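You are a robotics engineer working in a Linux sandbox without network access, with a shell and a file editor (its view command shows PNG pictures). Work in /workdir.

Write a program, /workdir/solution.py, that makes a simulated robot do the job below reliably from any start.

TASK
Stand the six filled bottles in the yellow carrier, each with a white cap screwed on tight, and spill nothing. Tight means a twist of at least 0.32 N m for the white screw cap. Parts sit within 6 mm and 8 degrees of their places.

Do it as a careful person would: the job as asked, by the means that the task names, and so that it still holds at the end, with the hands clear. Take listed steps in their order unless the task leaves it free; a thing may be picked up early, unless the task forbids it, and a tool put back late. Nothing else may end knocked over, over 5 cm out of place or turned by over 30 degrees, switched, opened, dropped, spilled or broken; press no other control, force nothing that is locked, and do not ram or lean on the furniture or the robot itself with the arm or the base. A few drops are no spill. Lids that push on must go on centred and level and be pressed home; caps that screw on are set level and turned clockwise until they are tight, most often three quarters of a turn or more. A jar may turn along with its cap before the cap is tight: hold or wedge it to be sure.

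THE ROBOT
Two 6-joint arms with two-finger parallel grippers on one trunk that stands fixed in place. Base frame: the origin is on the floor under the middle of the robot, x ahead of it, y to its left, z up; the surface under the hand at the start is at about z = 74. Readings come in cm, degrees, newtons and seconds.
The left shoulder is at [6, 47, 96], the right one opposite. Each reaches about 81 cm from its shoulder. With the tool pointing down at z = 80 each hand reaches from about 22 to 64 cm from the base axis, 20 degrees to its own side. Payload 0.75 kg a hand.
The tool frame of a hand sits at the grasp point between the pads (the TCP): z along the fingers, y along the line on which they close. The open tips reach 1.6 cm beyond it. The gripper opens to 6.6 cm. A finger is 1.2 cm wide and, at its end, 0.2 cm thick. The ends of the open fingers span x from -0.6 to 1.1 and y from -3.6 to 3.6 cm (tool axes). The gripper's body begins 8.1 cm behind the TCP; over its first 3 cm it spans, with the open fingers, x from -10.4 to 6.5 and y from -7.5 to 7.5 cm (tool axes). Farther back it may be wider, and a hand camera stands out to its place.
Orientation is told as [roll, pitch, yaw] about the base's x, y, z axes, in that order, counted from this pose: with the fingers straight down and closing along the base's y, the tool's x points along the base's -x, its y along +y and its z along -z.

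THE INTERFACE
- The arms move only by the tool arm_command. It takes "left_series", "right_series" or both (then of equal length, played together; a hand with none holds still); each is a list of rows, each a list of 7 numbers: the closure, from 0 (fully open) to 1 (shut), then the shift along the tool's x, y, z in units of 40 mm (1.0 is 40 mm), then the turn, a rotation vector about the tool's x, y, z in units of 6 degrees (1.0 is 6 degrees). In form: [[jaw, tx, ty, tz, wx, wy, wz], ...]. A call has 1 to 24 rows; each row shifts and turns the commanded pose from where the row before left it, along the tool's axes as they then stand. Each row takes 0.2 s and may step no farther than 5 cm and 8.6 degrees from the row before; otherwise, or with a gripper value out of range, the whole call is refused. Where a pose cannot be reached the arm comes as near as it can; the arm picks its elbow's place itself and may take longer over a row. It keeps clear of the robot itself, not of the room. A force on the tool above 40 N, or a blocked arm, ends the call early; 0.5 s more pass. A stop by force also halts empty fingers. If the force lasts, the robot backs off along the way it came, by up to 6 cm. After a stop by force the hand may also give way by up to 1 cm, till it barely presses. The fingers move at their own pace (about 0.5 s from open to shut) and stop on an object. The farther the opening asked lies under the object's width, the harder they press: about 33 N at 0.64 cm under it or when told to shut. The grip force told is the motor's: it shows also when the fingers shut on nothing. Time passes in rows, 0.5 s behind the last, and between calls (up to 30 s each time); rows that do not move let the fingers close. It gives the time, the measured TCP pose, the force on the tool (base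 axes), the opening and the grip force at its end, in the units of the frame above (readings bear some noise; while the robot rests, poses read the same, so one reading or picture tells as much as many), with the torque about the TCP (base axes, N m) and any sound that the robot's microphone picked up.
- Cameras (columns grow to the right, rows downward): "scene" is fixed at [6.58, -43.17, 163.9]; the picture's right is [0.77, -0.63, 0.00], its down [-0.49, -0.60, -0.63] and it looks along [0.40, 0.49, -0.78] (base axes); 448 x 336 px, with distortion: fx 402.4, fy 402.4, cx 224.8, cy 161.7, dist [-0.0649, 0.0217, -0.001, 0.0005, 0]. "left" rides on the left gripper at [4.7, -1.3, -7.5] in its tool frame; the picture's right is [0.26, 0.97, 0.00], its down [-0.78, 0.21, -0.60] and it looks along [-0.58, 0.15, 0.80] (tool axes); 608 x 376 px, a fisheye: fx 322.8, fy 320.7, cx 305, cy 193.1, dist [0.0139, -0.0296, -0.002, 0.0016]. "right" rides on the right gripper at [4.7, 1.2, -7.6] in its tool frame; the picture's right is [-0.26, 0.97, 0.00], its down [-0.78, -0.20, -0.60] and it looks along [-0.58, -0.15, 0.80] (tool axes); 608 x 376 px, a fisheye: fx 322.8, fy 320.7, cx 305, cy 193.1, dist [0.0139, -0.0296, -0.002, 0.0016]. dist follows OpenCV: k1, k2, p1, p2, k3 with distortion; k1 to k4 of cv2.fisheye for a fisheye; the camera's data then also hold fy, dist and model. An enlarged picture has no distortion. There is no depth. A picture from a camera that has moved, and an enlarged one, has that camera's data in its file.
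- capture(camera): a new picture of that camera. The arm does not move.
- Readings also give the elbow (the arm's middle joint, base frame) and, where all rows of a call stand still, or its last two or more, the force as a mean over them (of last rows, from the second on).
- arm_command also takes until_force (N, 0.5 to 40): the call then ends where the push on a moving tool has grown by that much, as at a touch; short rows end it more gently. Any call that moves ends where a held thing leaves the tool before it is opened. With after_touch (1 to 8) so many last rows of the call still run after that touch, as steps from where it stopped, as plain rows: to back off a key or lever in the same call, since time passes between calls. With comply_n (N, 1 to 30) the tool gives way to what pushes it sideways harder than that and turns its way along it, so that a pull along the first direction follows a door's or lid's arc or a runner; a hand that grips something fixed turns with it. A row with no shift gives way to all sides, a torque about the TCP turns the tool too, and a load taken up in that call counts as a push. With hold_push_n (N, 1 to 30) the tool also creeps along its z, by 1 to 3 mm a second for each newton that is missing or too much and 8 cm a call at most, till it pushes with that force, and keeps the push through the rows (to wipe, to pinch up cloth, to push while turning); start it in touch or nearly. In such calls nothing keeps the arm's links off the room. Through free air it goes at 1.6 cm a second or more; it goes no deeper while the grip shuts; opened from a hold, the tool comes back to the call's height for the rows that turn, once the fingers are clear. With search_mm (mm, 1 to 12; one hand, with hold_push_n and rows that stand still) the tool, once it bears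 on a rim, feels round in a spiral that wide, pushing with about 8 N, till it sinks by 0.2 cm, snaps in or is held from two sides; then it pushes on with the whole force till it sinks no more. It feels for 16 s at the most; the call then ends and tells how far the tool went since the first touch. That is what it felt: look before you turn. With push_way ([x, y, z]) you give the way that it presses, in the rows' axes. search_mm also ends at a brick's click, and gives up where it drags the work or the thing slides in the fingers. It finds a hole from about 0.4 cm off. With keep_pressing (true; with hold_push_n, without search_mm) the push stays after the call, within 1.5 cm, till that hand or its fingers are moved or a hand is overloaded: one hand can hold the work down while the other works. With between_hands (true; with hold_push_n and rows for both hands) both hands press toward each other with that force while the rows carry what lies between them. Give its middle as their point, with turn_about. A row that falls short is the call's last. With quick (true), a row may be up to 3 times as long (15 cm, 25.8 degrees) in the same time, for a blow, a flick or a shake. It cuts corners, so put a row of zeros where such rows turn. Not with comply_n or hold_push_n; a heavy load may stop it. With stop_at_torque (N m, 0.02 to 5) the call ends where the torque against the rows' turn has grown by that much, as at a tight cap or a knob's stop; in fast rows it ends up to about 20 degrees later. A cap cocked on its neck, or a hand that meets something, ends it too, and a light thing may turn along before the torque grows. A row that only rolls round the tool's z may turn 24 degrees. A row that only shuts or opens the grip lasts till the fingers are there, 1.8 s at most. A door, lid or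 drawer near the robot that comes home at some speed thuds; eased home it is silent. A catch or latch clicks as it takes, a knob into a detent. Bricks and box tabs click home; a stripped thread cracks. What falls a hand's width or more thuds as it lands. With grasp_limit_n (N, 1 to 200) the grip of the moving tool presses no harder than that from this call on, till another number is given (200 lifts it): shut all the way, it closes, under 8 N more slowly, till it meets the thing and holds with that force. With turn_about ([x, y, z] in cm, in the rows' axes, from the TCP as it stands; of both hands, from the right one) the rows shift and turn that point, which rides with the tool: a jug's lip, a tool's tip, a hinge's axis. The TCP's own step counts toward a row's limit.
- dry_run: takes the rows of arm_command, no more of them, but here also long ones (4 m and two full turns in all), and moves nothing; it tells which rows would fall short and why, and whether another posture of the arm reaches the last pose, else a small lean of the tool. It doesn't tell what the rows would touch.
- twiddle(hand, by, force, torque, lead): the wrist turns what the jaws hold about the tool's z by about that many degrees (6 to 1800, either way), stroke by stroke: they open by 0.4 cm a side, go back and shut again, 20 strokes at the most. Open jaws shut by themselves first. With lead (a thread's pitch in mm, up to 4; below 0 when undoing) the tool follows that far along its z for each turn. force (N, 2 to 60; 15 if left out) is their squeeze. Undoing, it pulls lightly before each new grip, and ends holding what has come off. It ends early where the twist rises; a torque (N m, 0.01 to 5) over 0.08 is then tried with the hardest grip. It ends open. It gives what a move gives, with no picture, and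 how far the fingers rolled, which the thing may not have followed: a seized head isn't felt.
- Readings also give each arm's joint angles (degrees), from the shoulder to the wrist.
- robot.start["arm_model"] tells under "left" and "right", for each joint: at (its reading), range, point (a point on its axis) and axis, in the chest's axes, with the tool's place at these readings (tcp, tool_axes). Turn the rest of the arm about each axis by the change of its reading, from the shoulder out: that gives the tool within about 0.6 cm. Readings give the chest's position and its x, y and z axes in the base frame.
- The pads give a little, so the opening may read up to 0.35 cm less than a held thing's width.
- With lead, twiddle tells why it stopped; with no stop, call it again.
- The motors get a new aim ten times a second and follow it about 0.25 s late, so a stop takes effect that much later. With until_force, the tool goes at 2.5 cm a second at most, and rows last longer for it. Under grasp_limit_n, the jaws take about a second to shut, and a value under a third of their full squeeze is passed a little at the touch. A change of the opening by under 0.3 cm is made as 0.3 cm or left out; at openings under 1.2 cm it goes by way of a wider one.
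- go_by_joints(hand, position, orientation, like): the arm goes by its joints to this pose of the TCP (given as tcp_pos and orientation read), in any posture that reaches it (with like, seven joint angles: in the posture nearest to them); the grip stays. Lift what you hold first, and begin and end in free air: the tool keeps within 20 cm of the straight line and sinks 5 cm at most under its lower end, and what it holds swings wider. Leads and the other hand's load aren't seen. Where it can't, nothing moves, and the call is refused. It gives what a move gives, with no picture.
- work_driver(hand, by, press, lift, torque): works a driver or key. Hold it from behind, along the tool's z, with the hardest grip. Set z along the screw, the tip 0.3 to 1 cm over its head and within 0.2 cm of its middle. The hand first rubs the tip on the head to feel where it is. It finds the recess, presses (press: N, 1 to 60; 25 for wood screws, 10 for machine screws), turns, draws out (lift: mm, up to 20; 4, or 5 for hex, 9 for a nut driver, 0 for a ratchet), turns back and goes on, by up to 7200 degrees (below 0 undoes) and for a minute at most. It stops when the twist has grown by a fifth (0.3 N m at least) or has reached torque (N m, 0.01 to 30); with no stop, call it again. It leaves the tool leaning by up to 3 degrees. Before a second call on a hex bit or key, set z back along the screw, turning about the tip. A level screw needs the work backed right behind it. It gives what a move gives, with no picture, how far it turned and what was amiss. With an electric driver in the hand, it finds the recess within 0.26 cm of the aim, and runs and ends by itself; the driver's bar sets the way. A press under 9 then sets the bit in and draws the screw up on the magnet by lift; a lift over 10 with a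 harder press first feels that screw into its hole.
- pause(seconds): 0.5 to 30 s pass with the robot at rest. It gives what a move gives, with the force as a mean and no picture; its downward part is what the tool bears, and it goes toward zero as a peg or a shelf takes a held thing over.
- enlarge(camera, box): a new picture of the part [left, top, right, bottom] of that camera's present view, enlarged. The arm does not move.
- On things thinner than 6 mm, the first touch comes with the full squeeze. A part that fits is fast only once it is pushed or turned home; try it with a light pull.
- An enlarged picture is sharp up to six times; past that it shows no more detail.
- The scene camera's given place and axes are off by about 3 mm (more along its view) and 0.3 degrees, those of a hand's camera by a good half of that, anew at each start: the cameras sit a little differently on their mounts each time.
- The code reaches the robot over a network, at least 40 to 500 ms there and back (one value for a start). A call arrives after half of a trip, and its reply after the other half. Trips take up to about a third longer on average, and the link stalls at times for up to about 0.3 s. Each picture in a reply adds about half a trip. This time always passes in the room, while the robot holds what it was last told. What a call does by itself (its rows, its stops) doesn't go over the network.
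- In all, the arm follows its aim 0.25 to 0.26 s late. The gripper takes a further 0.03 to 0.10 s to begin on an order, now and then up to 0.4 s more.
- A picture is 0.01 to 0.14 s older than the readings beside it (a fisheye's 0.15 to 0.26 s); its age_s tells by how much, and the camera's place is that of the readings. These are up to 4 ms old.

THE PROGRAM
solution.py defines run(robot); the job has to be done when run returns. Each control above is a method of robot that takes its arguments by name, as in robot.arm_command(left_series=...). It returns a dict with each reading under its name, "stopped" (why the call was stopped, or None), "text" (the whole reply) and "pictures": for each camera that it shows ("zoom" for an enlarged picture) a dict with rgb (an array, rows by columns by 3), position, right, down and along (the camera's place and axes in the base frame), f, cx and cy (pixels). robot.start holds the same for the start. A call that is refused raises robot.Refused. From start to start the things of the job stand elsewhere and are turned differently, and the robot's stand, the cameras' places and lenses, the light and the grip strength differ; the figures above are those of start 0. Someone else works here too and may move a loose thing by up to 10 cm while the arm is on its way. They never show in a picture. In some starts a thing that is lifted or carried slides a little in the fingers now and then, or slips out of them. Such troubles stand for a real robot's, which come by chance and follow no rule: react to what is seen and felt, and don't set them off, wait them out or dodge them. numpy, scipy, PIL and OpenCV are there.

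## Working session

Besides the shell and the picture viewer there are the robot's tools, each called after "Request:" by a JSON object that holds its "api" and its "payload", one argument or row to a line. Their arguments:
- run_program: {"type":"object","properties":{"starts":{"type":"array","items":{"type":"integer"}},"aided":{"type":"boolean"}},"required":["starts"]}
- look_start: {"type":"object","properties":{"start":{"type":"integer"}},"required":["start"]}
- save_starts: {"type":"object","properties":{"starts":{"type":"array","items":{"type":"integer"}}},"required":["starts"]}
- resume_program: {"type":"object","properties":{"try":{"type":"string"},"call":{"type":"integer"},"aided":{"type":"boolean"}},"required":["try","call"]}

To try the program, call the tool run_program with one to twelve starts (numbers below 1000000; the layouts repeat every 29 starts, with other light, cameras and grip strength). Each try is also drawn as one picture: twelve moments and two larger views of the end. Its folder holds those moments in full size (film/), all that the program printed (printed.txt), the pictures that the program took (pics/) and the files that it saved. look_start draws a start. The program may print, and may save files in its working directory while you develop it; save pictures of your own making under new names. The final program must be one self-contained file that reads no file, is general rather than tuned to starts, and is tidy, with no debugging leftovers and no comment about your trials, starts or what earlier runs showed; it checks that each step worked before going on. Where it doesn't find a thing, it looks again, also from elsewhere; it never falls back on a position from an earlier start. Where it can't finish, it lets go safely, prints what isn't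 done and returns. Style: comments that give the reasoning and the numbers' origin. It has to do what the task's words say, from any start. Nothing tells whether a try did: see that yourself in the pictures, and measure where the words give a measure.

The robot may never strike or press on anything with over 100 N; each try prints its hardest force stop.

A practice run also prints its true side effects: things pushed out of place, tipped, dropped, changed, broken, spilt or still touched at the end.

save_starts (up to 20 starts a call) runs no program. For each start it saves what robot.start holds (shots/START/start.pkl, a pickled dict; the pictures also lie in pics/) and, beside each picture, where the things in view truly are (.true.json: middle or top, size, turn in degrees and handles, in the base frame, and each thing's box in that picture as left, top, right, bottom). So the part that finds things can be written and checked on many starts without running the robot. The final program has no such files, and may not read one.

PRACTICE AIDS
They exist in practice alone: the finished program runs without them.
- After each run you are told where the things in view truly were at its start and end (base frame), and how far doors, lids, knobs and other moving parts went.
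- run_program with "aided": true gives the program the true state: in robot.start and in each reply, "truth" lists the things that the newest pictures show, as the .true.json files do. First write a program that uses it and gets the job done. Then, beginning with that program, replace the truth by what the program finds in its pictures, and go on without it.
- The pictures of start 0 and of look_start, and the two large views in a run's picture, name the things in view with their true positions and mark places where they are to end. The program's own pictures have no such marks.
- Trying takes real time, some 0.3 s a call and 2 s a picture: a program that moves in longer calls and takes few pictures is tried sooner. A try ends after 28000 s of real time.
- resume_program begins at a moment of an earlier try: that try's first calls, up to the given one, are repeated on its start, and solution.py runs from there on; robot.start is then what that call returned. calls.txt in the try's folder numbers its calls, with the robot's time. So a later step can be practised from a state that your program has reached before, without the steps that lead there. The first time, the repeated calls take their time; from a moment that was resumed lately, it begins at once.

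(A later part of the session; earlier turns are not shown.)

```bash
cd /workdir; cat dev/src/c_vision.py dev/src/d_find.py
```

```text
# ------------------------------------------------------------------------------------ seeing

RING = turn(2, np.arange(0, 360, 4.0))[:, :, 0]


class View:
    """A hand camera's picture. Its pose follows the arm's calibration as that is refined."""

    def __init__(self, arm, picture):
        self.arm, self.picture = arm, picture
        eye, eye_axes = camera_pose(picture)
        axes = eye_axes @ arm.eye_axes.T
        self.joints = arm.solve(eye - axes @ arm.eye, axes, true=False)
        self.update()

        rgb = cv2.GaussianBlur(picture['rgb'].astype(np.float32), (0, 0), 0.8)
        top, bottom = rgb.max(2), rgb.min(2)
        grey = rgb[(top - bottom < 0.3 * top) & (top > 40) & (top < 235)]
        # Most of the room is grey, which gives the colour cast and the exposure: grey becomes 1.
        r, g, b = cv2.split(rgb / (grey.mean(0) if len(grey) else np.float32(128)))
        self.layers = {
            'blue': b - r,
            'not blue': r - b,
            'yellow': (r + g) / 2 - b,
            'white': np.minimum(r, b),
            'dark': -g,
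            'is blue': ((b - r > 0.15 * (b + r) + 0.03) & (g - r > 0.3 * (b - r))).astype(np.float32),
            'is yellow': ((b < 0.42 * r) & (g > 0.6 * r) & (g < 0.98 * r) & (r > 0.25)).astype(np.float32),
        }
        self.hidden = np.zeros(r.shape, np.uint8)

    def hide_hands(self, other):
        """Leave out what the fingers, a cap between them and the other arm cover."""
        arm = self.arm
        parts = [np.vstack(pair) for side in (-1, 1) for finger in [finger_points(arm.gap, side)]
                 for pair in zip(finger[:-1], finger[1:])]
        if arm.holding:
            parts.append(np.vstack([1.7 * RING + z * Z for z in (0.3, 2.0)]))
        for part in parts:
            pixels = self.pixels((part - arm.eye) @ arm.eye_axes).astype(np.int32)
            cv2.fillConvexPoly(self.hidden, cv2.convexHull(pixels), 1)
        self.hidden = cv2.dilate(self.hidden, np.ones((9, 9), np.uint8))
        points, radii = body(other, other.joints, other.gap)
        sizes = self.picture['f'] * np.maximum(radii, 1.7) / length(points - self.eye)
        for pixel, size in zip(self.project(points).astype(int), sizes.astype(int)):
            cv2.circle(self.hidden, pixel.tolist(), int(size), 1, -1)

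    def update(self):
        self.eye, self.axes = self.arm.camera(self.joints)

    def pixels(self, points):
        """Pixels of points in the camera's frame, by OpenCV's fisheye model."""
        picture = self.picture
        off_axis = np.maximum(length(points[..., :2]), 1e-9)
        angle = np.minimum(np.arctan2(off_axis, points[..., 2]), 1.5)
        radius = angle * np.polyval(list(picture['dist'][::-1]) + [1], angle ** 2)
        return (points[..., :2] * (radius / off_axis)[..., None] * [picture['f'], picture['fy']]
                + [picture['cx'], picture['cy']])

    def project(self, points):
        return self.pixels((points - self.eye) @ self.axes)

    def sample(self, layer, pixels):
        """A layer's values; NaN outside the picture and behind the fingers."""
        where = [pixels[..., 1], pixels[..., 0]]
        values = map_coordinates(self.layers[layer], where, order=1, cval=np.nan)
        return np.where(map_coordinates(self.hidden, where, order=0, cval=1), np.nan, values)


def mean_seen(values, axis=-1):
    """The mean of the values that are not NaN, and the share of those."""
    seen = np.isfinite(values)
    return np.where(seen, values, 0).sum(axis) / np.maximum(seen.sum(axis), 1), seen.mean(axis)


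class Box:
    """An upright box with its origin in the middle of its underside."""

    def __init__(self, size, layer, contrast, corner):
        self.corners = grid([-0.5, 0.5], [-0.5, 0.5], [0, 1]) * size
        self.layer, self.contrast, self.corner = layer, contrast, corner

    def outline(self, eye):
        """Points on the outline seen from eye, and outward normals (all in the box's frame)."""
        middle = self.corners.mean(0)
        rays = self.corners - eye
        along = unit(middle - eye)
        across = unit(np.cross(along, X + 0.3 * Y))
        flat = np.c_[rays @ across, rays @ np.cross(along, across)] / (rays @ along)[:, None]
        hull = self.corners[cv2.convexHull(flat.astype(np.float32), returnPoints=False)[:, 0]]
        points, normals = [], []
        for a, b in zip(hull, np.roll(hull, -1, 0)):
            normal = unit(np.cross(b - a, a - eye))
            for distance in np.arange(self.corner, length(b - a) - self.corner, 0.5):
                points.append(a + distance * unit(b - a))
                normals.append(normal * np.sign(normal @ (a - middle)))
        return np.array(points), np.array(normals)


class Round:
    """A body of revolution about z, given by its (radius, height) profile from the bottom up."""

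    def __init__(self, profile, layer, contrast):
        self.profile, self.layer, self.contrast = profile, layer, contrast
        step = np.diff(profile, axis=0)
        slope = np.degrees(np.arctan2(-step[:, 0], step[:, 1]))   # of the normal, above the level
        rings = []
        for i, (a, b) in enumerate(zip(profile[:-1], profile[1:])):
            rings += [(*point, slope[i]) for point in between(a, b, int(length(b - a) / 0.25) + 1)]
            if i + 1 < len(slope):                                # a fan of normals at each corner
                rings += [(*b, s) for s in np.arange(slope[i] + 4, slope[i + 1], 4)]
        rings = np.array([ring for ring in rings if abs(ring[2]) < 89])
        spin = turn(2, np.arange(0, 360, 4.0))
        tilt = np.radians(rings[:, 2])
        self.points = inverse(spin @ np.array([rings[:, 0], 0 * tilt, rings[:, 1]])).reshape(-1, 3)
        self.normals = inverse(spin @ np.array([np.cos(tilt), 0 * tilt, np.sin(tilt)])).reshape(-1, 3)

    def outline(self, eye):
        """The points where rays from eye graze the body and meet no other part of it."""
        grazing = np.abs((unit(self.points - eye) * self.normals).sum(1)) < 0.04
        points, normals = self.points[grazing], self.normals[grazing]
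        rays = points - eye
        share = (self.profile[:, 1] - eye[2]) / np.where(np.abs(rays[:, 2:]) < 1e-6, 1e-6, rays[:, 2:])
        passes = length(eye[:2] + share[..., None] * rays[:, None, :2]) - self.profile[:, 0]
        free = passes.min(1) > -0.03
        return points[free], normals[free]


class Bore:
    """The hole in an open neck, with the origin at the mouth. Through it the blue wall is not seen."""
    layer, contrast = 'not blue', 0.1
    radius, depth = 1.05, 2.4

    def outline(self, eye):
        """The part of either end's rim that shows through the other end."""
        normals, heights = np.vstack([RING, RING]), np.repeat([0, -self.depth], len(RING))
        points = self.radius * normals + heights[:, None] * Z
        crossing = eye + (points - eye) * ((heights[::-1] - eye[2]) / (heights - eye[2]))[:, None]
        shows = length(crossing[:, :2]) < self.radius
        return points[shows], normals[shows]


def bottle_profile():
    """The bottle's outline as measured in side views, with the origin at its mouth."""
    height, radius = np.array([(0, 2.3), (0.3, 2.9), (1.1, 3.24), (8.5, 3.24), (10.5, 3.1), (12, 2.8),
                               (13.6, 2.6), (15.2, 2.8), (17.7, 3.2), (19.2, 2.95), (20.3, 2.3),
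                               (21.3, 1.35)]).T
    heights = np.linspace(0, height[-1], 72)
    body = np.c_[PchipInterpolator(height, radius)(heights), heights]
    neck = [(1.33, 21.78), (1.6, 21.8), (1.6, 21.96), (1.35, 21.98), (1.35, 23.2), (1.28, BOTTLE_HEIGHT),
            (0, BOTTLE_HEIGHT)]
    return np.vstack([(0, 0), body, neck]) - [0, BOTTLE_HEIGHT]


# Each shape names the layer in which it stands out, and the least step there that is its edge.
CARRIER = Box(CARRIER_SIZE, 'yellow', 0.08, corner=0.5)
BOARD = Box(BOARD_SIZE, 'dark', 0.08, corner=2.5)
BOTTLE = Round(bottle_profile(), 'blue', 0.06)
CAPPED_BOTTLE = Round(bottle_profile()[:-4], 'blue', 0.06)
BORE = Bore()
# A cap's side may be lit or in shade, so only its top is used; the origin is the top's middle.
CAP = Round(np.array([(0, -0.04), (CAP_RADIUS, -0.04), (CAP_RADIUS, 0), (0, 0)]), 'white', 0.1)
HELD_CAP = Round(np.array([(0, -CAP_HEIGHT), (CAP_RADIUS, -CAP_HEIGHT), (CAP_RADIUS, 0), (0, 0)]), 'white', 0.06)


def placed(pose, points):
    """Points of a thing in the base frame; a pose is a position and a rotation vector."""
    return pose[:3] + points @ rotation(pose[3:]).T


def outline_in(view, shape, pose):
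    """A thing's outline in a picture: its points about 3 pixels apart, their pixels and normals."""
    points, normals = shape.outline((view.eye - pose[:3]) @ rotation(pose[3:]))
    pixels = view.project(placed(pose, points))
    keep = np.unique((pixels // 3).astype(int) @ [1, 10000], return_index=True)[1]
    outward = unit(view.project(placed(pose, points[keep] + 0.01 * normals[keep])) - pixels[keep])
    return points[keep], pixels[keep], outward


class Edges:
    """The edges that a picture shows within reach pixels of a thing's expected outline."""

    def __init__(self, view, shape, pose, reach):
        self.view, self.pose = view, pose
        points, pixels, outward = outline_in(view, shape, pose)
        offsets = np.arange(-reach - 1.5, reach + 1.6, 0.5)
        profile = view.sample(shape.layer, pixels[:, None] + outward[:, None] * offsets[:, None])
        self.visible = np.isfinite(profile[:, len(offsets) // 2]).sum()
        steps, offsets = np.nan_to_num(profile[:, :-4] - profile[:, 4:]), offsets[2:-2]
        best = 1 + (steps * (1 - 0.3 * (offsets / reach) ** 2))[:, 1:-1].argmax(1)
        before, peak, after = (steps[np.arange(len(best)), best + i] for i in (-1, 0, 1))
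        found = (peak > shape.contrast) & (peak > np.maximum(before, after)) & (before * after != 0)
        offset = offsets[best] + 0.25 * (before - after) / np.minimum(before - 2 * peak + after, -1e-6)
        self.points, self.outward = points[found], outward[found]
        self.pixels = (pixels + outward * offset[:, None])[found]

    def misses(self):
        return ((self.view.project(placed(self.pose, self.points)) - self.pixels) * self.outward).sum(1)

    def support(self):
        """The share of the visible outline that has an edge within a pixel or half a millimetre."""
        pixel_size = length(self.pose[:3] - self.view.eye) / self.view.picture['f']
        return (np.abs(self.misses()) < max(1.0, 0.07 / pixel_size)).sum() / max(self.visible, 25)


def adjust(unknowns, misses, scale):
    """Gauss-Newton steps, in place, that heed misses the less the farther they lie beyond scale.

    unknowns lists (values, expected values, spreads); a spread of 0 keeps that value as it is.
    """
    free = [(values, i, expected[i], spread[i]) for values, expected, spread in unknowns
            for i in np.flatnonzero(spread)]
    now, slopes = misses(), []
    for values, i, _, _ in free:
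        values[i] += 1e-3
        slopes.append((misses() - now) / 1e-3)
        values[i] -= 1e-3
    slopes = np.array(slopes)
    firmness = np.array([spread ** -2.0 for _, _, _, spread in free])
    strayed = np.array([values[i] - expected for values, i, expected, _ in free])
    step = np.zeros(len(free))
    for _ in range(8):
        weighted = slopes / (1 + ((now + step @ slopes) / scale) ** 2) / max(scale, 1.0) ** 2
        step = np.linalg.solve(weighted @ slopes.T + np.diag(firmness), -weighted @ now - firmness * strayed)
    for (values, i, _, _), change in zip(free, step):
        values[i] += change


def fit(views, shapes, expected, spread, reaches=(8, 5, 3, 2.5), start=None):
    """The pose at which a thing's outlines lie on the pictures' edges, and each view's support."""
    pose = np.array(expected if start is None else start, float)
    for reach in reaches:
        edges = [Edges(view, shape, pose, reach) for view in views for shape in shapes]
        adjust([(pose, expected, np.array(spread))], lambda: np.concatenate([e.misses() for e in edges]),
               max(0.5, reach / 4))
    return pose, np.array([e.support() for e in edges]).reshape(len(views), -1).mean(1)


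def search(views, shape, layer, poses, depth):
    """Of many level poses, the one whose outline has most of layer depth cm inside, least outside."""
    scores = np.zeros(len(poses))
    for view, yaw in product(views, np.unique(poses[:, 5])):
        chosen, axes = poses[:, 5] == yaw, turn(2, yaw)
        points, normals = shape.outline((view.eye - poses[:, :3].mean(0)) @ axes)
        every = slice(None, None, len(points) // 50 + 1)
        inside, outside = (view.sample(layer, view.project(
            poses[chosen, None, :3] + (points + side * depth * normals)[every] @ axes.T)) for side in (-1, 1))
        scores[chosen] += np.clip(np.nan_to_num(inside - outside), -1, 1).mean(1)
    return poses[scores.argmax()]


def poses_around(pose, reach, step, yaws=(0,)):
    shifts = np.arange(-reach, reach + step / 2, step)
    return pose + grid(shifts, shifts, [0], [0], [0], yaws)


def spot_carrier(views):
    """Roughly where the carrier is: the place whose surroundings are yellow in most pictures."""
    places = grid(np.arange(25, 71, 1.5), np.arange(-40, 41, 1.5), [BOARD_TOP])
    inside = grid([-5, 0, 5], [-8, -4, 0, 4, 8], [3, 7])
    score = sum(np.nan_to_num(view.sample('is yellow', view.project(places[:, None] + inside))).mean(1)
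                for view in views)
    if score.max() < 0.4:
        return None
    return np.r_[places[score > 0.9 * score.max()].mean(0), 0, 0, 0]


def carrier_shift(view, carrier):
    """By how many pixels the carrier stands off its expected place in a picture."""
    shape = np.zeros(view.hidden.shape, np.uint8)
    cv2.fillConvexPoly(shape, cv2.convexHull(outline_in(view, CARRIER, carrier)[1].astype(np.int32)), 1)
    pattern = 2.0 * shape - cv2.dilate(shape, np.ones((15, 15), np.uint8))
    reach = 90                              # 16 degrees: twice the readings' worst error
    match = cv2.matchTemplate(np.pad(view.layers['is yellow'], reach), pattern.astype(np.float32), cv2.TM_CCORR)
    return np.array(cv2.minMaxLoc(match)[3]) - reach


def calibrate(arms, views, carrier):
    """Fit both arms' errors, the carrier's pose and the board's to all pictures at once."""
    def renewed(misses):
        for view in views:
            view.update()
        return np.concatenate([miss() for miss in misses])

    def refine(things, reaches):
        for reach in reaches:
            edges = [Edges(view, shape, pose, reach) for view in views for shape, pose in things]
            adjust(errors + [(pose, pose.copy(), level) for _, pose in things],
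                   lambda: renewed([e.misses for e in edges]), max(0.4, reach / 5))
            renewed([list])
        return np.array([e.support() for e in edges]).reshape(len(views), -1)

    errors = [(arm.calibration, np.zeros(15), CALIBRATION_SPREAD) for arm in arms]
    level = np.array([10.0, 10, 0, 0, 0, 10])
    middle = CARRIER_SIZE * Z / 2
    for scale in (25, 10, 5):
        seen = [view.project(carrier[:3] + middle) + carrier_shift(view, carrier) for view in views]
        adjust(errors + [(carrier, carrier.copy(), level)], lambda: renewed(
            [lambda: np.ravel([v.project(carrier[:3] + middle) - s for v, s in zip(views, seen)])]), scale)
        renewed([list])
        carrier = search(views, CARRIER, 'is yellow', poses_around(
            carrier * [1, 1, 1, 1, 1, 0], 2, 1, np.arange(-90, 90, 7.5)), 1.0)
    refine([(CARRIER, carrier)], (16, 11, 7, 4))
    board = search(views[::2], BOARD, 'dark', poses_around(
        carrier * [1, 1, 0, 0, 0, 0] + [0, 0, TABLE, 0, 0, 0], 18, 1.5, np.arange(-20, 21, 5)), 1.2)
    board = fit(views, [BOARD], board, level, (12, 7, 4))[0]
    support = refine([(CARRIER, carrier), (BOARD, board)], (3, 2.5))
    return carrier, board, support[:, 0]


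def box_distance(points, pose, size):
    """Signed distance to a level box that stands at pose; on the plan only, for 2-D points."""
    n = points.shape[-1]
    beyond = np.abs((points - (pose[:3] + size * Z / 2)[:n]) @ turn(2, pose[5])[:n, :n]) - size[:n] / 2
    return length(np.maximum(beyond, 0)) + np.minimum(beyond.max(-1), 0)


def ground(places, board):
    """The height of the board or the table under these places."""
    return np.where(box_distance(places[..., :2], board, BOARD_SIZE) < 0, BOARD_TOP, TABLE)


def peaks(places, scores, least, apart):
    """The best-scoring places, no two of them nearer than apart."""
    found = []
    for place in np.array(places)[np.argsort(-np.array(scores))][:np.sum(np.greater(scores, least))]:
        if all(length(place[:2] - other[:2]) > apart for other in found):
            found.append(place)
    return found


def upright(position):
    return np.r_[position, 0, 0, 0]


def blueness(views, mouths):
    """Which share of a bottle at each of these places is blue, and how many pictures' worth saw it."""
    heights = np.arange(2, 20.1, 2.25) - BOTTLE_HEIGHT
    blue = seen = 0
    for view in views:
        across = unit(np.cross(Z, mouths - view.eye))[:, None, None] * np.array([-2.0, 0, 2])[:, None]
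        pixels = view.project(mouths[:, None, None] + heights[:, None, None] * Z + across)
        visible = view.sample('is yellow', pixels) < 0.5     # what the carrier hides tells nothing
        blue += np.where(visible, view.sample('is blue', pixels), 0).mean((1, 2))
        seen += visible.mean((1, 2))
    return blue / np.maximum(seen, 1e-6), seen


def whiteness(views, tops):
    """How surely there is a white disc at each of these places: up to 0.25 if many pictures agree."""
    ring = turn(2, np.arange(0, 360, 45))[:, :, 0]
    contrasts = []
    for view in views:
        middle = view.project(tops[:, None] + 0.85 * ring)
        inside = view.sample('white', middle).min(1)
        outside = np.sort(view.sample('white', view.project(tops[:, None] + 2.3 * ring)))[:, 5]
        covered = (view.sample('is blue', middle) + view.sample('is yellow', middle)).max(1) > 0.5
        contrasts.append(np.where(covered, np.nan, (inside - outside) / (inside + outside + 1e-6)))
    contrast, share = mean_seen(np.clip(contrasts, -0.05, 0.25), 0)
    return contrast * share / (share + 1.5 / len(views))


def find_standing(views, shape, height, guesses, least, apart):
    """Fit things of this height at the guesses; keep those that two pictures bear out.

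    Near the board's edge a thing may stand on either level, so both are tried.
    """
    found, scores = [], []
    for guess, level in product(guesses, (TABLE, BOARD_TOP)):
        pose, support = fit(views, [shape], upright([*guess[:2], level + height]), [2, 2, 0, 0, 0, 0], (6, 4, 2.5))
        found.append(pose[:3])
        scores.append(support.mean() if np.sort(support)[-2] > least else 0)
    return peaks(found, scores, 0, apart)


def find_things(views, carrier, board, bottles, caps):
    """The mouths of the bottles outside the carrier and the tops of the loose caps.

    Where such things were last seen is tried too, besides the places that the pictures suggest.
    """
    def places(step, height, room):
        plan = grid(np.arange(board[0] - 19, board[0] + 26, step), np.arange(-54, 54, step))
        plan = plan[box_distance(plan, carrier, CARRIER_SIZE) > room]
        return np.c_[plan, ground(plan, board) + height]

    mouths = places(1.0, BOTTLE_HEIGHT, 2.0)
    blue, seen = blueness(views, mouths)
    bottles = bottles + peaks(mouths, blue * np.minimum(seen / 1.5, 1), 0.75, 4.0)[:12]
    tops = places(0.5, CAP_HEIGHT, 1.0)
    caps = caps + peaks(tops, whiteness(views, tops), 0.02, 2.8)[:12]
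    return (find_standing(views, BOTTLE, BOTTLE_HEIGHT, bottles, 0.3, 5.8),
            find_standing(views, CAP, CAP_HEIGHT, caps, 0.5, 2.8))


def has_cap(views, mouth):
    return whiteness(views, poses_around(upright(mouth + CAP_RISE * Z), 0.8, 0.4)[:, :3]).max() > 0.07


def find_carrier(views, last):
    """The carrier where it was, or wherever near there it fits the pictures better."""
    moved = search(views, CARRIER, 'is yellow', poses_around(last, 11, 1, np.arange(-30, 31, 10)), 1.0)
    fits = [fit(views, [CARRIER], guess, [2, 2, 0, 0, 0, 5]) for guess in (last, moved)]
    return max(fits, key=lambda found: found[1].mean())[0]
```

```bash
cd /workdir; cat dev/src/e_plan.py dev/z_dev.py dev/mk.sh dev/build.sh dev/sh.sh dev/lg.py
```

```text
# ---------------------------------------------------------------------------------- planning

CEILING = 102.5         # free of the bottles (99.3) and of the leaflet behind them (100.5)
STAND_OFF = 6.0         # how far back along the tool a hand stops to look before it grips
NECK_GAP, CAP_GAP = 5.0, 4.6
MARGINS = 1.2, 0.6      # room to keep round a hand: a generous one, and one for tight places
LOW_LIFT = 2.3          # a foot this high passes over loose caps
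HIGH_LIFT = 10.7        # and this high it passes 1.5 cm over the carrier's rim

Grip = namedtuple('Grip', 'arm thing axes')
Carry = namedtuple('Carry', 'arm bottle goal path')
Capping = namedtuple('Capping', 'capper hold pick')


class World:
    """What stands where. A bottle is given by the middle of its mouth, a cap by that of its top."""

    def __init__(self, carrier, board, bottles, caps):
        self.carrier, self.board, self.bottles, self.caps = carrier, board, list(bottles), list(caps)

    def moved(self, thing, *place):
        """The world with a thing put at place, or taken out if none is given."""
        def swap(things):
            return [new for old in things for new in (place if old is thing else [old])]
        return World(self.carrier, self.board, swap(self.bottles), swap(self.caps))

    def cells(self):
        """Where the mouths of the six stowed bottles belong."""
        plan = grid([-0.5, 0.5], [-1, 0, 1], [0]) * CELL_PITCH
        return placed(self.carrier, plan + (CELL_FLOOR + BOTTLE_HEIGHT) * Z)

    def unstowed(self):
        return [bottle for bottle in self.bottles if box_distance(bottle[:2], self.carrier, CARRIER_SIZE) > 0]

    def free_cells(self):
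        """The cells to fill next: the far row first, as a filled near row bars the way to it."""
        free = [cell for cell in self.cells() if gap_to(self.bottles, cell) > BOTTLE_RADIUS]
        return [cell for cell in free if cell[0] > max(other[0] for other in free) - CELL_PITCH / 2]

    def spots(self, step, radius, height):
        """Places on the board where a thing of this radius fits, and how much room it has there."""
        reach = BOARD_SIZE[:2] / 2 - radius - 0.3
        places = placed(self.board, grid(*[np.linspace(-r, r, int(2 * r / step) + 1) for r in reach], [0]))
        places[:, 2] = BOARD_TOP + height
        room = np.min([gap_to(self.bottles, places) - BOTTLE_RADIUS, gap_to(self.caps, places) - CAP_RADIUS,
                       box_distance(places[:, :2], self.carrier, CARRIER_SIZE)], 0) - radius
        return places[room > 0.8], room[room > 0.8]

    def room(self, arm, joints, gap):
        """How far the arm stays from everything at these joints; -inf where they are not usable."""
        points, radii = body(arm, np.nan_to_num(joints), gap)
        x, y, z = np.moveaxis(points, -1, 0)
        # The leaflet leans back from 3 cm behind the board. Only fingers may come near the ground.
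        leaflet = np.maximum(self.board[0] + 18.5 + 0.45 * (z - TABLE) - x, np.abs(y - self.board[1]) - 25)
        room = np.where(np.arange(len(radii)) < 2 * finger_points(gap, 1)[..., 0].size, np.inf,
                        np.minimum(z - BOARD_TOP, leaflet))
        room = np.minimum(room, np.maximum(x - 18.3, z - 83.3))     # the robot's own platform
        room = np.minimum(room, box_distance(points, self.carrier, CARRIER_SIZE))
        for a, b, c in self.bottles:
            radius = np.clip(c - z - 0.2, CAP_RADIUS, BOTTLE_RADIUS)
            room = np.minimum(room, np.maximum(np.hypot(x - a, y - b) - radius, z - c - CAP_RISE))
        for a, b, c in self.caps:
            room = np.minimum(room, np.maximum(np.hypot(x - a, y - b) - CAP_RADIUS, z - c))
        return np.where(usable(joints), (room - radii).min(-1), -np.inf)


def gap_to(things, places):
    """The distance on the plan from places to the nearest of things."""
    return np.min([length((places - thing)[..., :2]) for thing in things] + [np.full(places.shape[:-1], 99.0)], 0)


def raised(joints, degrees):
    """The hands work at shoulder height, so this one joint lifts them straight up from anywhere."""
    return joints - np.multiply.outer(degrees, [0, 1, 0, 0, 0, 0])


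def lowest(arm, joints):
    points, radii = body(arm, joints, FULL_GAP)
    return (points[..., 2] - radii).min(-1)


def overhead(arm, joints):
    """These joints, raised just enough to be above everything."""
    options = raised(joints, np.arange(0, 60, 2.0))
    return options[np.argmax(lowest(arm, options) > CEILING)]


def room_to_grip(world, arm, position, axes, gap):
    """The least room on the way to each of these grips: down from above, then along the tool."""
    line = arm.solve(position - np.multiply.outer([0, STAND_OFF / 2, STAND_OFF], axes[..., 2]), axes)
    descent = raised(line[-1][None], np.arange(3, 28, 3.0)[:, None])
    return world.room(arm, np.concatenate([line, descent]), gap).min(0)


def top_grip(mouth, axes):
    """The TCP for holding a neck or its cap: the pads' middle 0.5 cm under the mouth."""
    return mouth - 0.5 * Z - 0.6 * axes[..., 2]


def waist_grip(mouth):
    return mouth + (WAIST_HEIGHT - BOTTLE_HEIGHT) * Z


def cap_grip(top, axes):
    """The TCP for taking a loose cap, with the finger tips 0.25 cm off the ground."""
    height = 0.25 - CAP_HEIGHT - 1.6 * axes[..., 2, 2] - 0.85 * axes[..., 2, 0]
    return top - 1.1 * axes[..., 2] * [1, 1, 0] + height[..., None] * Z


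def route(world, start, goal, low):
    """The corners of a short and roomy way for a bottle, or None; a high one passes over the carrier."""
    nodes = np.vstack([start, goal, placed(world.board, grid(np.linspace(-12, 12, 11), np.linspace(-29, 29, 21), [0])),
                       world.cells(), placed(world.carrier, grid([-12, 12], [-CELL_PITCH, 0, CELL_PITCH], [0]))])[:, :2]
    legs = nodes - nodes[:, None]

    def passes(things, radius):
        nearest = np.full(legs.shape[:2], 99.0)
        for thing in things:
            offset = (thing[:2] - nodes)[:, None]
            share = np.clip((offset * legs).sum(-1) / np.maximum((legs * legs).sum(-1), 1e-9), 0, 1)
            nearest = np.minimum(nearest, length(offset - share[..., None] * legs))
        return nearest - radius - BOTTLE_RADIUS

    room, toll = passes(world.bottles, BOTTLE_RADIUS), 1.0
    if low:
        walls = box_points(-CARRIER_SIZE[:2] / 2, CARRIER_SIZE[:2] / 2, 2.5)
        room = np.minimum(room, passes(placed(world.carrier, np.c_[walls, 0 * walls[:, 0]]), 0.2))
        toll = 1 + 2 * (passes(world.caps, CAP_RADIUS) < 0.5)   # should it slip, it had better land flat
    # Neighbours in the carrier leave 0.8 cm; 5 cm for each corner keeps the way simple.
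    cost = np.where(room > 0.4, 5 + length(legs) * (toll + 3 * np.maximum(2.5 - room, 0) ** 2), 0)
    total, before = dijkstra(cost, indices=0, return_predecessors=True)
    if not np.isfinite(total[1]):
        return None
    way = [1]
    while way[-1]:
        way.append(before[way[-1]])
    return nodes[way[::-1]]


def plan_carry(world, arms, bottle, goal, lift, margin):
    """How to take a bottle by its top to goal: the tool's poses along the lifted way, or None.

    The tool keeps its dip, so the bottle stays upright, and swings freely about the vertical.
    """
    others = world.moved(bottle)
    corners = route(others, bottle, goal, lift == LOW_LIFT)
    if corners is None:
        return None
    plan = np.vstack([corners[0]] + [between(a, b, int(length(b - a) / 1.2) + 1)
                                     for a, b in zip(corners[:-1], corners[1:])])
    mouths = np.c_[plan, np.full(len(plan), BOARD_TOP + BOTTLE_HEIGHT + lift)]
    dips, swings = np.arange(30, 61, 5.0), np.arange(-40, 41, 10.0)

    def axes_at(arm, mouth, dip, swing):
        return tool_axes(bearing(mouth - arm.shoulder) + swing, dip)

    options = []
    for arm in arms:
        ends = []
        for end, over in ((bottle, mouths[0]), (goal, mouths[-1])):
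            axes = axes_at(arm, end, *grid(dips, swings).T)
            joints = arm.solve(top_grip(over, axes), axes)
            room = np.where(usable(joints), room_to_grip(others, arm, top_grip(end, axes), axes, NECK_GAP), -np.inf)
            # Room counts most; then a bent elbow and wrist, which leave slack for corrections.
            ease = np.minimum(room, 2.5) + np.nan_to_num(np.minimum(joints[:, [2, 4]], [50, 35])).sum(1) / 30
            ends.append(np.where(room > margin, ease, -np.inf).reshape(len(dips), len(swings)))
        scores = (ends[0][:, :, None] + ends[1][:, None] - np.abs(dips - 42)[:, None, None] / 20
                  - np.abs(swings - swings[:, None]) / 60 - np.abs(swings) / 200)
        options += [(-scores[d, a, b], arm, dips[d], swings[a], swings[b]) for d, a, b in np.argwhere(np.isfinite(scores))]
    for _, arm, dip, first, last in sorted(options, key=lambda option: option[0])[:40]:
        axes = axes_at(arm, mouths, dip, np.linspace(first, last, len(mouths)))
        path = arm.solve(top_grip(mouths, axes), axes)
        if others.room(arm, path, 3.0).min() > margin:
            return Carry(arm, bottle, goal, path)
    return None


def plan_stowing(world, arms, bottle, margin):
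    """The way into a free cell, the one hardest to reach first."""
    for cell in sorted(world.free_cells(), key=lambda c: -min(length(c - arm.shoulder) for arm in arms)):
        carry = plan_carry(world, arms, bottle, cell, HIGH_LIFT, margin)
        if carry:
            return carry
    return None


def plan_hold(world, arm, bottle, margin):
    """A grip on the waist. It dips by only 10 degrees, to stay under the hand that caps."""
    axes = tool_axes(arm.sign * np.arange(-10, 121, 5.0), 10.0)
    position = np.tile(waist_grip(bottle), (len(axes), 1))
    room = room_to_grip(world.moved(bottle), arm, position, axes, FULL_GAP)
    joints = np.nan_to_num(arm.solve(position, axes))
    ease = np.minimum(room, 3) + np.minimum(joints[:, [2, 4]], [55, 45]).sum(1) / 30 - np.abs(joints[:, 3:]).max(1) / 100
    return Grip(arm, bottle, axes[np.where(room > margin, ease, -np.inf).argmax()]) if room.max() > margin else None


def plan_pick(world, arm, cap, margin, dip=90.0):
    """A grip on a loose cap; only an upright one will do for screwing it on."""
    swings = np.arange(0, 360, 15.0) if dip == 90 else np.arange(-60, 61, 10.0)
    axes = tool_axes(bearing(cap - arm.shoulder) + swings, dip)
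    room = room_to_grip(world.moved(cap), arm, cap_grip(cap, axes), axes, CAP_GAP)
    ease = np.minimum(room, 3) - np.abs(np.nan_to_num(arm.solve(cap_grip(cap, axes), axes)[:, 5])) / 200
    return Grip(arm, cap, axes[ease.argmax()]) if room.max() > margin else None


def reaches_over(arm, mouth):
    """Whether the upright tool can work over this mouth: 5 cm short of its limit at that height."""
    return length((mouth - arm.shoulder)[..., :2]) < 50.5


def plan_capping(world, arms, bottle, capped, margin):
    """Who holds this bottle and who caps it, with which cap (if it has none yet), or None."""
    for capper, holder in permutations(arms):
        hold = reaches_over(capper, bottle) and plan_hold(world, holder, bottle, margin)
        if not hold:
            continue
        if capped:
            return Capping(capper, hold, None)
        # Caps near the carrier go first: stowed bottles will crowd them.
        for cap in sorted(world.caps, key=lambda top: box_distance(top[:2], world.carrier, CARRIER_SIZE)):
            pick = plan_pick(world, capper, cap, margin)
            if pick:
                return Capping(capper, hold, pick)
    return None


def plan_round(world, arms, bottles, capped, margin):
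    """For one of these bottles: the way to a work place (None if it stands on one) and the capping."""
    options = [(0, bottle, bottle) for bottle in bottles]
    for bottle in bottles:
        spots, room = world.moved(bottle).spots(2.0, BOTTLE_RADIUS, BOTTLE_HEIGHT)
        # The holder needs the spot within 76 cm of its shoulder.
        good = (np.any([reaches_over(arm, spots) for arm in arms], 0) & (length(spots - bottle) > 2)
                & np.all([length(spots - arm.shoulder) < 76 for arm in arms], 0))
        cost = length(spots - bottle) + 4 * np.maximum(3.5 - room, 0) + 0.5 * spots[:, 0]
        options += [(cost[(spots == spot).all(1)][0], bottle, spot)
                    for spot in peaks(spots[good], -cost[good], -np.inf, 2.5)]
    for _, bottle, spot in sorted(options, key=lambda option: option[0]):
        then = world.moved(bottle, spot)
        capping = plan_capping(then, arms, spot, capped, margin)
        carry = capping and spot is not bottle and plan_carry(world, arms, bottle, spot, LOW_LIFT, margin)
        if capping and (carry or spot is bottle) and plan_stowing(then, arms, spot, margin):
            return carry, capping
    return None


def plan_cap_move(world, arms, bottles, capped, margin):
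    """Grips to take up and set down a cap that is in the way or that no upright tool can get at."""
    for cap in world.caps:
        without = world.moved(cap)
        plan = plan_round(without, arms, bottles, True, margin)
        if not plan:
            continue
        carry, capping = plan
        then = without.moved(carry.bottle, carry.goal, carry.bottle) if carry else without
        spots, room = then.spots(2.0, CAP_RADIUS, CAP_HEIGHT)
        ease = np.minimum(room, 4) + np.minimum(gap_to(then.bottles, spots), 15) - length(spots - cap) / 20
        ease[length((spots - capping.capper.shoulder)[:, :2]) > 55] = -np.inf
        for spot in peaks(spots, ease, -np.inf, 3.0)[:12]:
            if not capped and not plan_pick(then, capping.capper, spot, margin + 0.5):
                continue
            for dip, arm in product((70.0, 90.0, 55.0, 45.0), arms):
                grips = plan_pick(world, arm, cap, margin, dip), plan_pick(without, arm, spot, margin, dip)
                if all(grips):
                    return grips
    return None


def plan_cap_return(world, arm):
    """Where to set down a cap that is left in the upright hand."""
    spots, room = world.spots(2.0, CAP_RADIUS, CAP_HEIGHT)
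    ease = np.minimum(room, 4) + np.minimum(gap_to(world.bottles, spots), 15)
    for spot in peaks(spots, ease, -np.inf, 3.0):
        grip = plan_pick(world, arm, spot, MARGINS[0])
        if grip:
            return grip
    raise Trouble('there is no room to set the cap down')




# ======================= development tail (not part of the program)
import pickle, time, sys, traceback, zlib
np.set_printoptions(precision=2, suppress=True, linewidth=220)
DEV = dict(job=None, n=0, pics=[], t0=time.time(), rounds=99, truth=True, count=0, keep=None, last=None)
_LOG = open('log.txt', 'w')
def log(*a):
    j = DEV['job']
    print(f"{j.link.readings.get('clock', 0):6.1f} #{DEV['n']:<4d}" if j else '', *a, file=_LOG, flush=True)
def where(depth=2):
    names = [f.name for f in traceback.extract_stack()[:-depth] if f.name not in ('_run_code', '_run_module_as_main', '_run_module_code', 'run_path', 'w', '<module>', '<listcomp>', 'run', 'work', 'step', '_call')]
    return '.'.join(names[-3:])
_call0 = Link.call
def _call(self, control, **k):
    t = time.time(); r = _call0(self, control, **k); DEV['n'] += 1
    if 'truth' in r and control == 'capture': DEV['last'] = r['truth'] if isinstance(r['truth'], list) else r['truth']['things']
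    if control == 'arm_command':
        a = [a for a in DEV['job'].arms if a.name + '_series' in k][0]; p, R = a.pose()
        extra = [l for l in r['text'].split('\n') if not l.startswith(('left_', 'right_', 'chest', 'clock', 'left j', 'right j'))]
        o = {x: v for x, v in k.items() if 'series' not in x}
        log(' ', where(), a.name[0], len(k[a.name + '_series']), o or '', 'p', p, 'z', R[:, 2].round(3), 'q', a.joints.round(1), 'F', a.reading('force'), 'Tz', a.reading('torque')[2], DEV['job'].other(a).reading('torque')[2], 'gap', a.gap, a.reading('grasp_force'), extra or '', f'{time.time()-t:.0f}s')
    return r
Link.call = _call
def gauge(p):
    c, t = DEV['gauge']
    return np.r_[c[:2] + turn(2, c[5])[:2, :2] @ (np.array(p[:2]) - t[:2]), p[2]]
def truths(name, near, n=1):
    T = [t for t in DEV['last'] or [] if t['name'] == name]
    if not T or 'gauge' not in DEV: return 'none'
    t = min(T, key=lambda t: length(gauge(t['centre']) - near))
    return f"{name[-6:]} {gauge(t['centre'])} top {t['foot_top_z'][1]} tilt {t['tilt']} yaw {t['yaw']}"
def peek(tag, near):
    j = DEV['job']
    if 'truth' not in j.link.robot.start or not DEV['truth']: return
    j.link.call('capture', camera='scene')
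    log('TRUTH', tag, truths('filled bottle', near - 11.7 * Z), '|', truths('white screw cap', near))
_look0 = Job.look
def _look(self, arm, whole=False):
    v = _look0(self, arm, whole); tag = where(); v.index = len(DEV['pics'])
    pic = {k: x for k, x in v.picture.items() if k != 'rgb'}
    DEV['pics'].append(dict(tag=tag, whole=whole, holding=arm.holding, n=DEV['n'], arm=arm.name, pic=pic, readings={k: x for k, x in self.link.readings.items() if k not in ('pictures', 'truth', 'text')}, truth=DEV['last'], world=self.world and dict(vars(self.world)), fits=[]))
    log('LOOK', v.index, tag, arm.name)
    return v
Job.look = _look
_fit0 = fit
def fit(views, shapes, expected, spread, *a, **k):
    pose, sup = _fit0(views, shapes, expected, spread, *a, **k)
    if len(views) == 1:
        name = [n for n, x in globals().items() if x is shapes[0]][0]
        DEV['pics'][views[0].index]['fits'].append((name, np.array(expected), pose, sup))
        log('FIT', where(), name, pose, 'moved', (pose - expected), 'sup', sup, '' if name == 'CARRIER' else truths('white screw cap', pose[:3]) if name.endswith('CAP') else truths('filled bottle', pose[:3] - 11.7 * Z))
    return pose, sup
_check0 = Job.check
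def _check(self, view):
    b, s = blueness([view], np.reshape(self.world.bottles, (-1, 3))); log('CHECK', b[s > .2], s[s > .2])
    return _check0(self, view)
Job.check = _check
def dump():
    j = DEV['job']
    pickle.dump(dict(pics=DEV['pics'], cal={a.name: a.calibration for a in j.arms}, eye={a.name: (a.eye, a.eye_axes, a.shoulder) for a in j.arms}, gauge=DEV.get('gauge')), open('log.pkl', 'wb'))
_stock0 = Job.take_stock
def _stock(self, views):
    ok = _stock0(self, views); carrier = self.world.carrier
    if 'gauge' not in DEV:
        T = [t for p in DEV['pics'] for t in p['truth'] or [] if t['name'] == 'bottle carrier']
        if T: DEV['gauge'] = carrier.copy(), np.array(T[0]['centre'])
        for a in self.arms: log('CAL', a.name, a.calibration.round(3).tolist())
    log('STOCK', ok, carrier, 'bottles', np.round(self.world.unstowed(), 1).tolist(), 'capped', len(self.capped), 'filled', sorted(map(int, self.filled)), 'caps', np.round(self.world.caps, 1).tolist()); dump()
    return ok
Job.take_stock = _stock
class Enough(Exception): pass
def wrap(name, after=None):
    f = getattr(Job, name)
    def w(self, *a):
        log('>>', name, *[np.round(getattr(x, k), 1) for x in a for k in ('thing', 'bottle', 'goal') if hasattr(x, k)])
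        try: r = f(self, *a)
        except Trouble as t:
            log('TROUBLE', name, t); raise
        if after: after(self, a, r)
        return r
    setattr(Job, name, w)
wrap('take_cap'); wrap('put_cap'); wrap('stow'); wrap('survey'); wrap('cap_bottle')
wrap('carry', lambda j, a, r: peek('carried', a[0].goal))
wrap('hold', lambda j, a, r: peek('held', r))
wrap('set_cap', lambda j, a, r: peek('set', r[0]))
wrap('screw', lambda j, a, r: peek('screwed', a[1]))
wrap('aim_at_cell', lambda j, a, r: log('AIM', r))
def _after_step(j, a, r):
    DEV['count'] += 1
    if DEV['count'] >= DEV['rounds']: raise Enough
wrap('step', _after_step)
_init0 = Job.__init__
def _init(self, robot):
    _init0(self, robot); DEV['job'] = self
Job.__init__ = _init
_run0 = run
def run(robot):
    try: _run0(robot)
    except Enough: pass
    except Exception: log(traceback.format_exc()); print(traceback.format_exc()[-600:])
    finally:
        dump(); print('filled', len(DEV['job'].filled), 'real', round(time.time() - DEV['t0']))
#!/bin/bash
# usage: mk.sh "python lines to append"
cd /workdir; bash dev/build.sh; cat dev/prog.py dev/z_dev.py > solution.py; echo "$1" >> solution.py; python -m pyflakes solution.py 2>/dev/null | head; python -c "import ast;ast.parse(open('solution.py').read())"
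#!/bin/bash
cd /workdir; cat dev/src/[a-y]_*.py > dev/prog.py
#!/bin/bash
# sh.sh run from to : compact log
awk -v a=$2 -v b=$3 '{n=substr($2,2)+0; if(n>=a&&n<=b)print}' /workdir/runs/$1/log.txt | sed -E 's/\.follow\.send//; s/_run_module_as_main.//; s/ .{2}stops so far: [0-9]+.{2}$//; s/  +/ /g; s/\[ /[/g; s/ 0\. 0\. 0\. \]/]/g; s/; the commanded pose is now the measured one//; s/ [0-9]+s$//' | cut -c1-${4:-230}
"""load a run's log.pkl -> arms, views"""
import sys,pickle,time,glob; sys.path.insert(0,'dev')
from prog import *
import prog
np.set_printoptions(precision=2,suppress=True,linewidth=200)
class RB: pass
class Run:
    def __init__(s,d):
        s.d=d if '/' in d else 'runs/'+d
        L=pickle.load(open(s.d+'/log.pkl','rb')); s.L=L; s.pics=L['pics']
        s.link=Link.__new__(Link); s.link.readings={}
        s.arms={}; import os; s.files=sorted([f for f in glob.glob(s.d+'/pics/*t.png') if not os.path.basename(f).startswith('000_')],key=lambda f:int(os.path.basename(f).split('_')[0]))
        for h in ('right','left'):
            a=Arm.__new__(Arm); a.link,a.name=s.link,h; a.sign=1 if h=='right' else -1
            a.eye,a.eye_axes,a.shoulder=L['eye'][h]; a.calibration=L['cal'][h].copy(); a.jaw=0; a.came_from=np.zeros(6)
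            s.arms[h]=a
    def view(s,i,hide=True):
        p=s.pics[i]; s.link.readings.update(p['readings']); pic=dict(p['pic'])
        pic['rgb']=cv2.imread(s.files[i])[:,:,::-1].copy()
        a=s.arms[p['arm']]; a.jaw=1 if p.get('holding') else 0; v=View(a,pic); hide and not p.get('whole') and v.hide_hands(s.arms["left" if p["arm"]=="right" else "right"]); v.rec=p; v.index=i
        return v
    def gauge(s,p):
        c,t=s.L['gauge']; return np.r_[c[:2]+turn(2,c[5])[:2,:2]@(np.array(p[:2])-t[:2]),p[2]]
    def truth(s,i,name,near):
        T=[t for t in s.pics[i]['truth'] if t['name']==name]
        t=min(T,key=lambda t:length(s.gauge(t['centre'])-near)); return s.gauge(t['centre']),t
def draw(v,items,k=1,box=None,mask=True):
    im=v.picture['rgb'][:,:,::-1].copy()
    if mask: im[(v.hidden>0)]=im[(v.hidden>0)]//2+np.array([0,0,60],np.uint8)
    im=cv2.resize(im,None,fx=k,fy=k,interpolation=cv2.INTER_CUBIC)
    for it in items:
        sh,pose=it[:2]; col=it[2] if len(it)>2 else (0,0,255)
        for u in outline_in(v,sh,pose)[1]: cv2.circle(im,tuple(int(a) for a in (u*k+(k-1)/2).round()),0 if k<2 else 1,col,-1)
        if len(it)<3:
            e=Edges(v,sh,pose,2.5)
            for u,m in zip(e.pixels,e.misses()):
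                if abs(m)<1: cv2.circle(im,tuple(int(a) for a in (u*k+(k-1)/2).round()),1,(0,255,0),-1)
    if box: im=im[box[1]*k:box[3]*k,box[0]*k:box[2]*k]
    return im
def mont(ims,n,f='dev/a.png'):
    ims=list(ims)
    while len(ims)%n: ims.append(ims[0]*0)
    cv2.imwrite(f,np.vstack([np.hstack(ims[i:i+n]) for i in range(0,len(ims),n)]))
```

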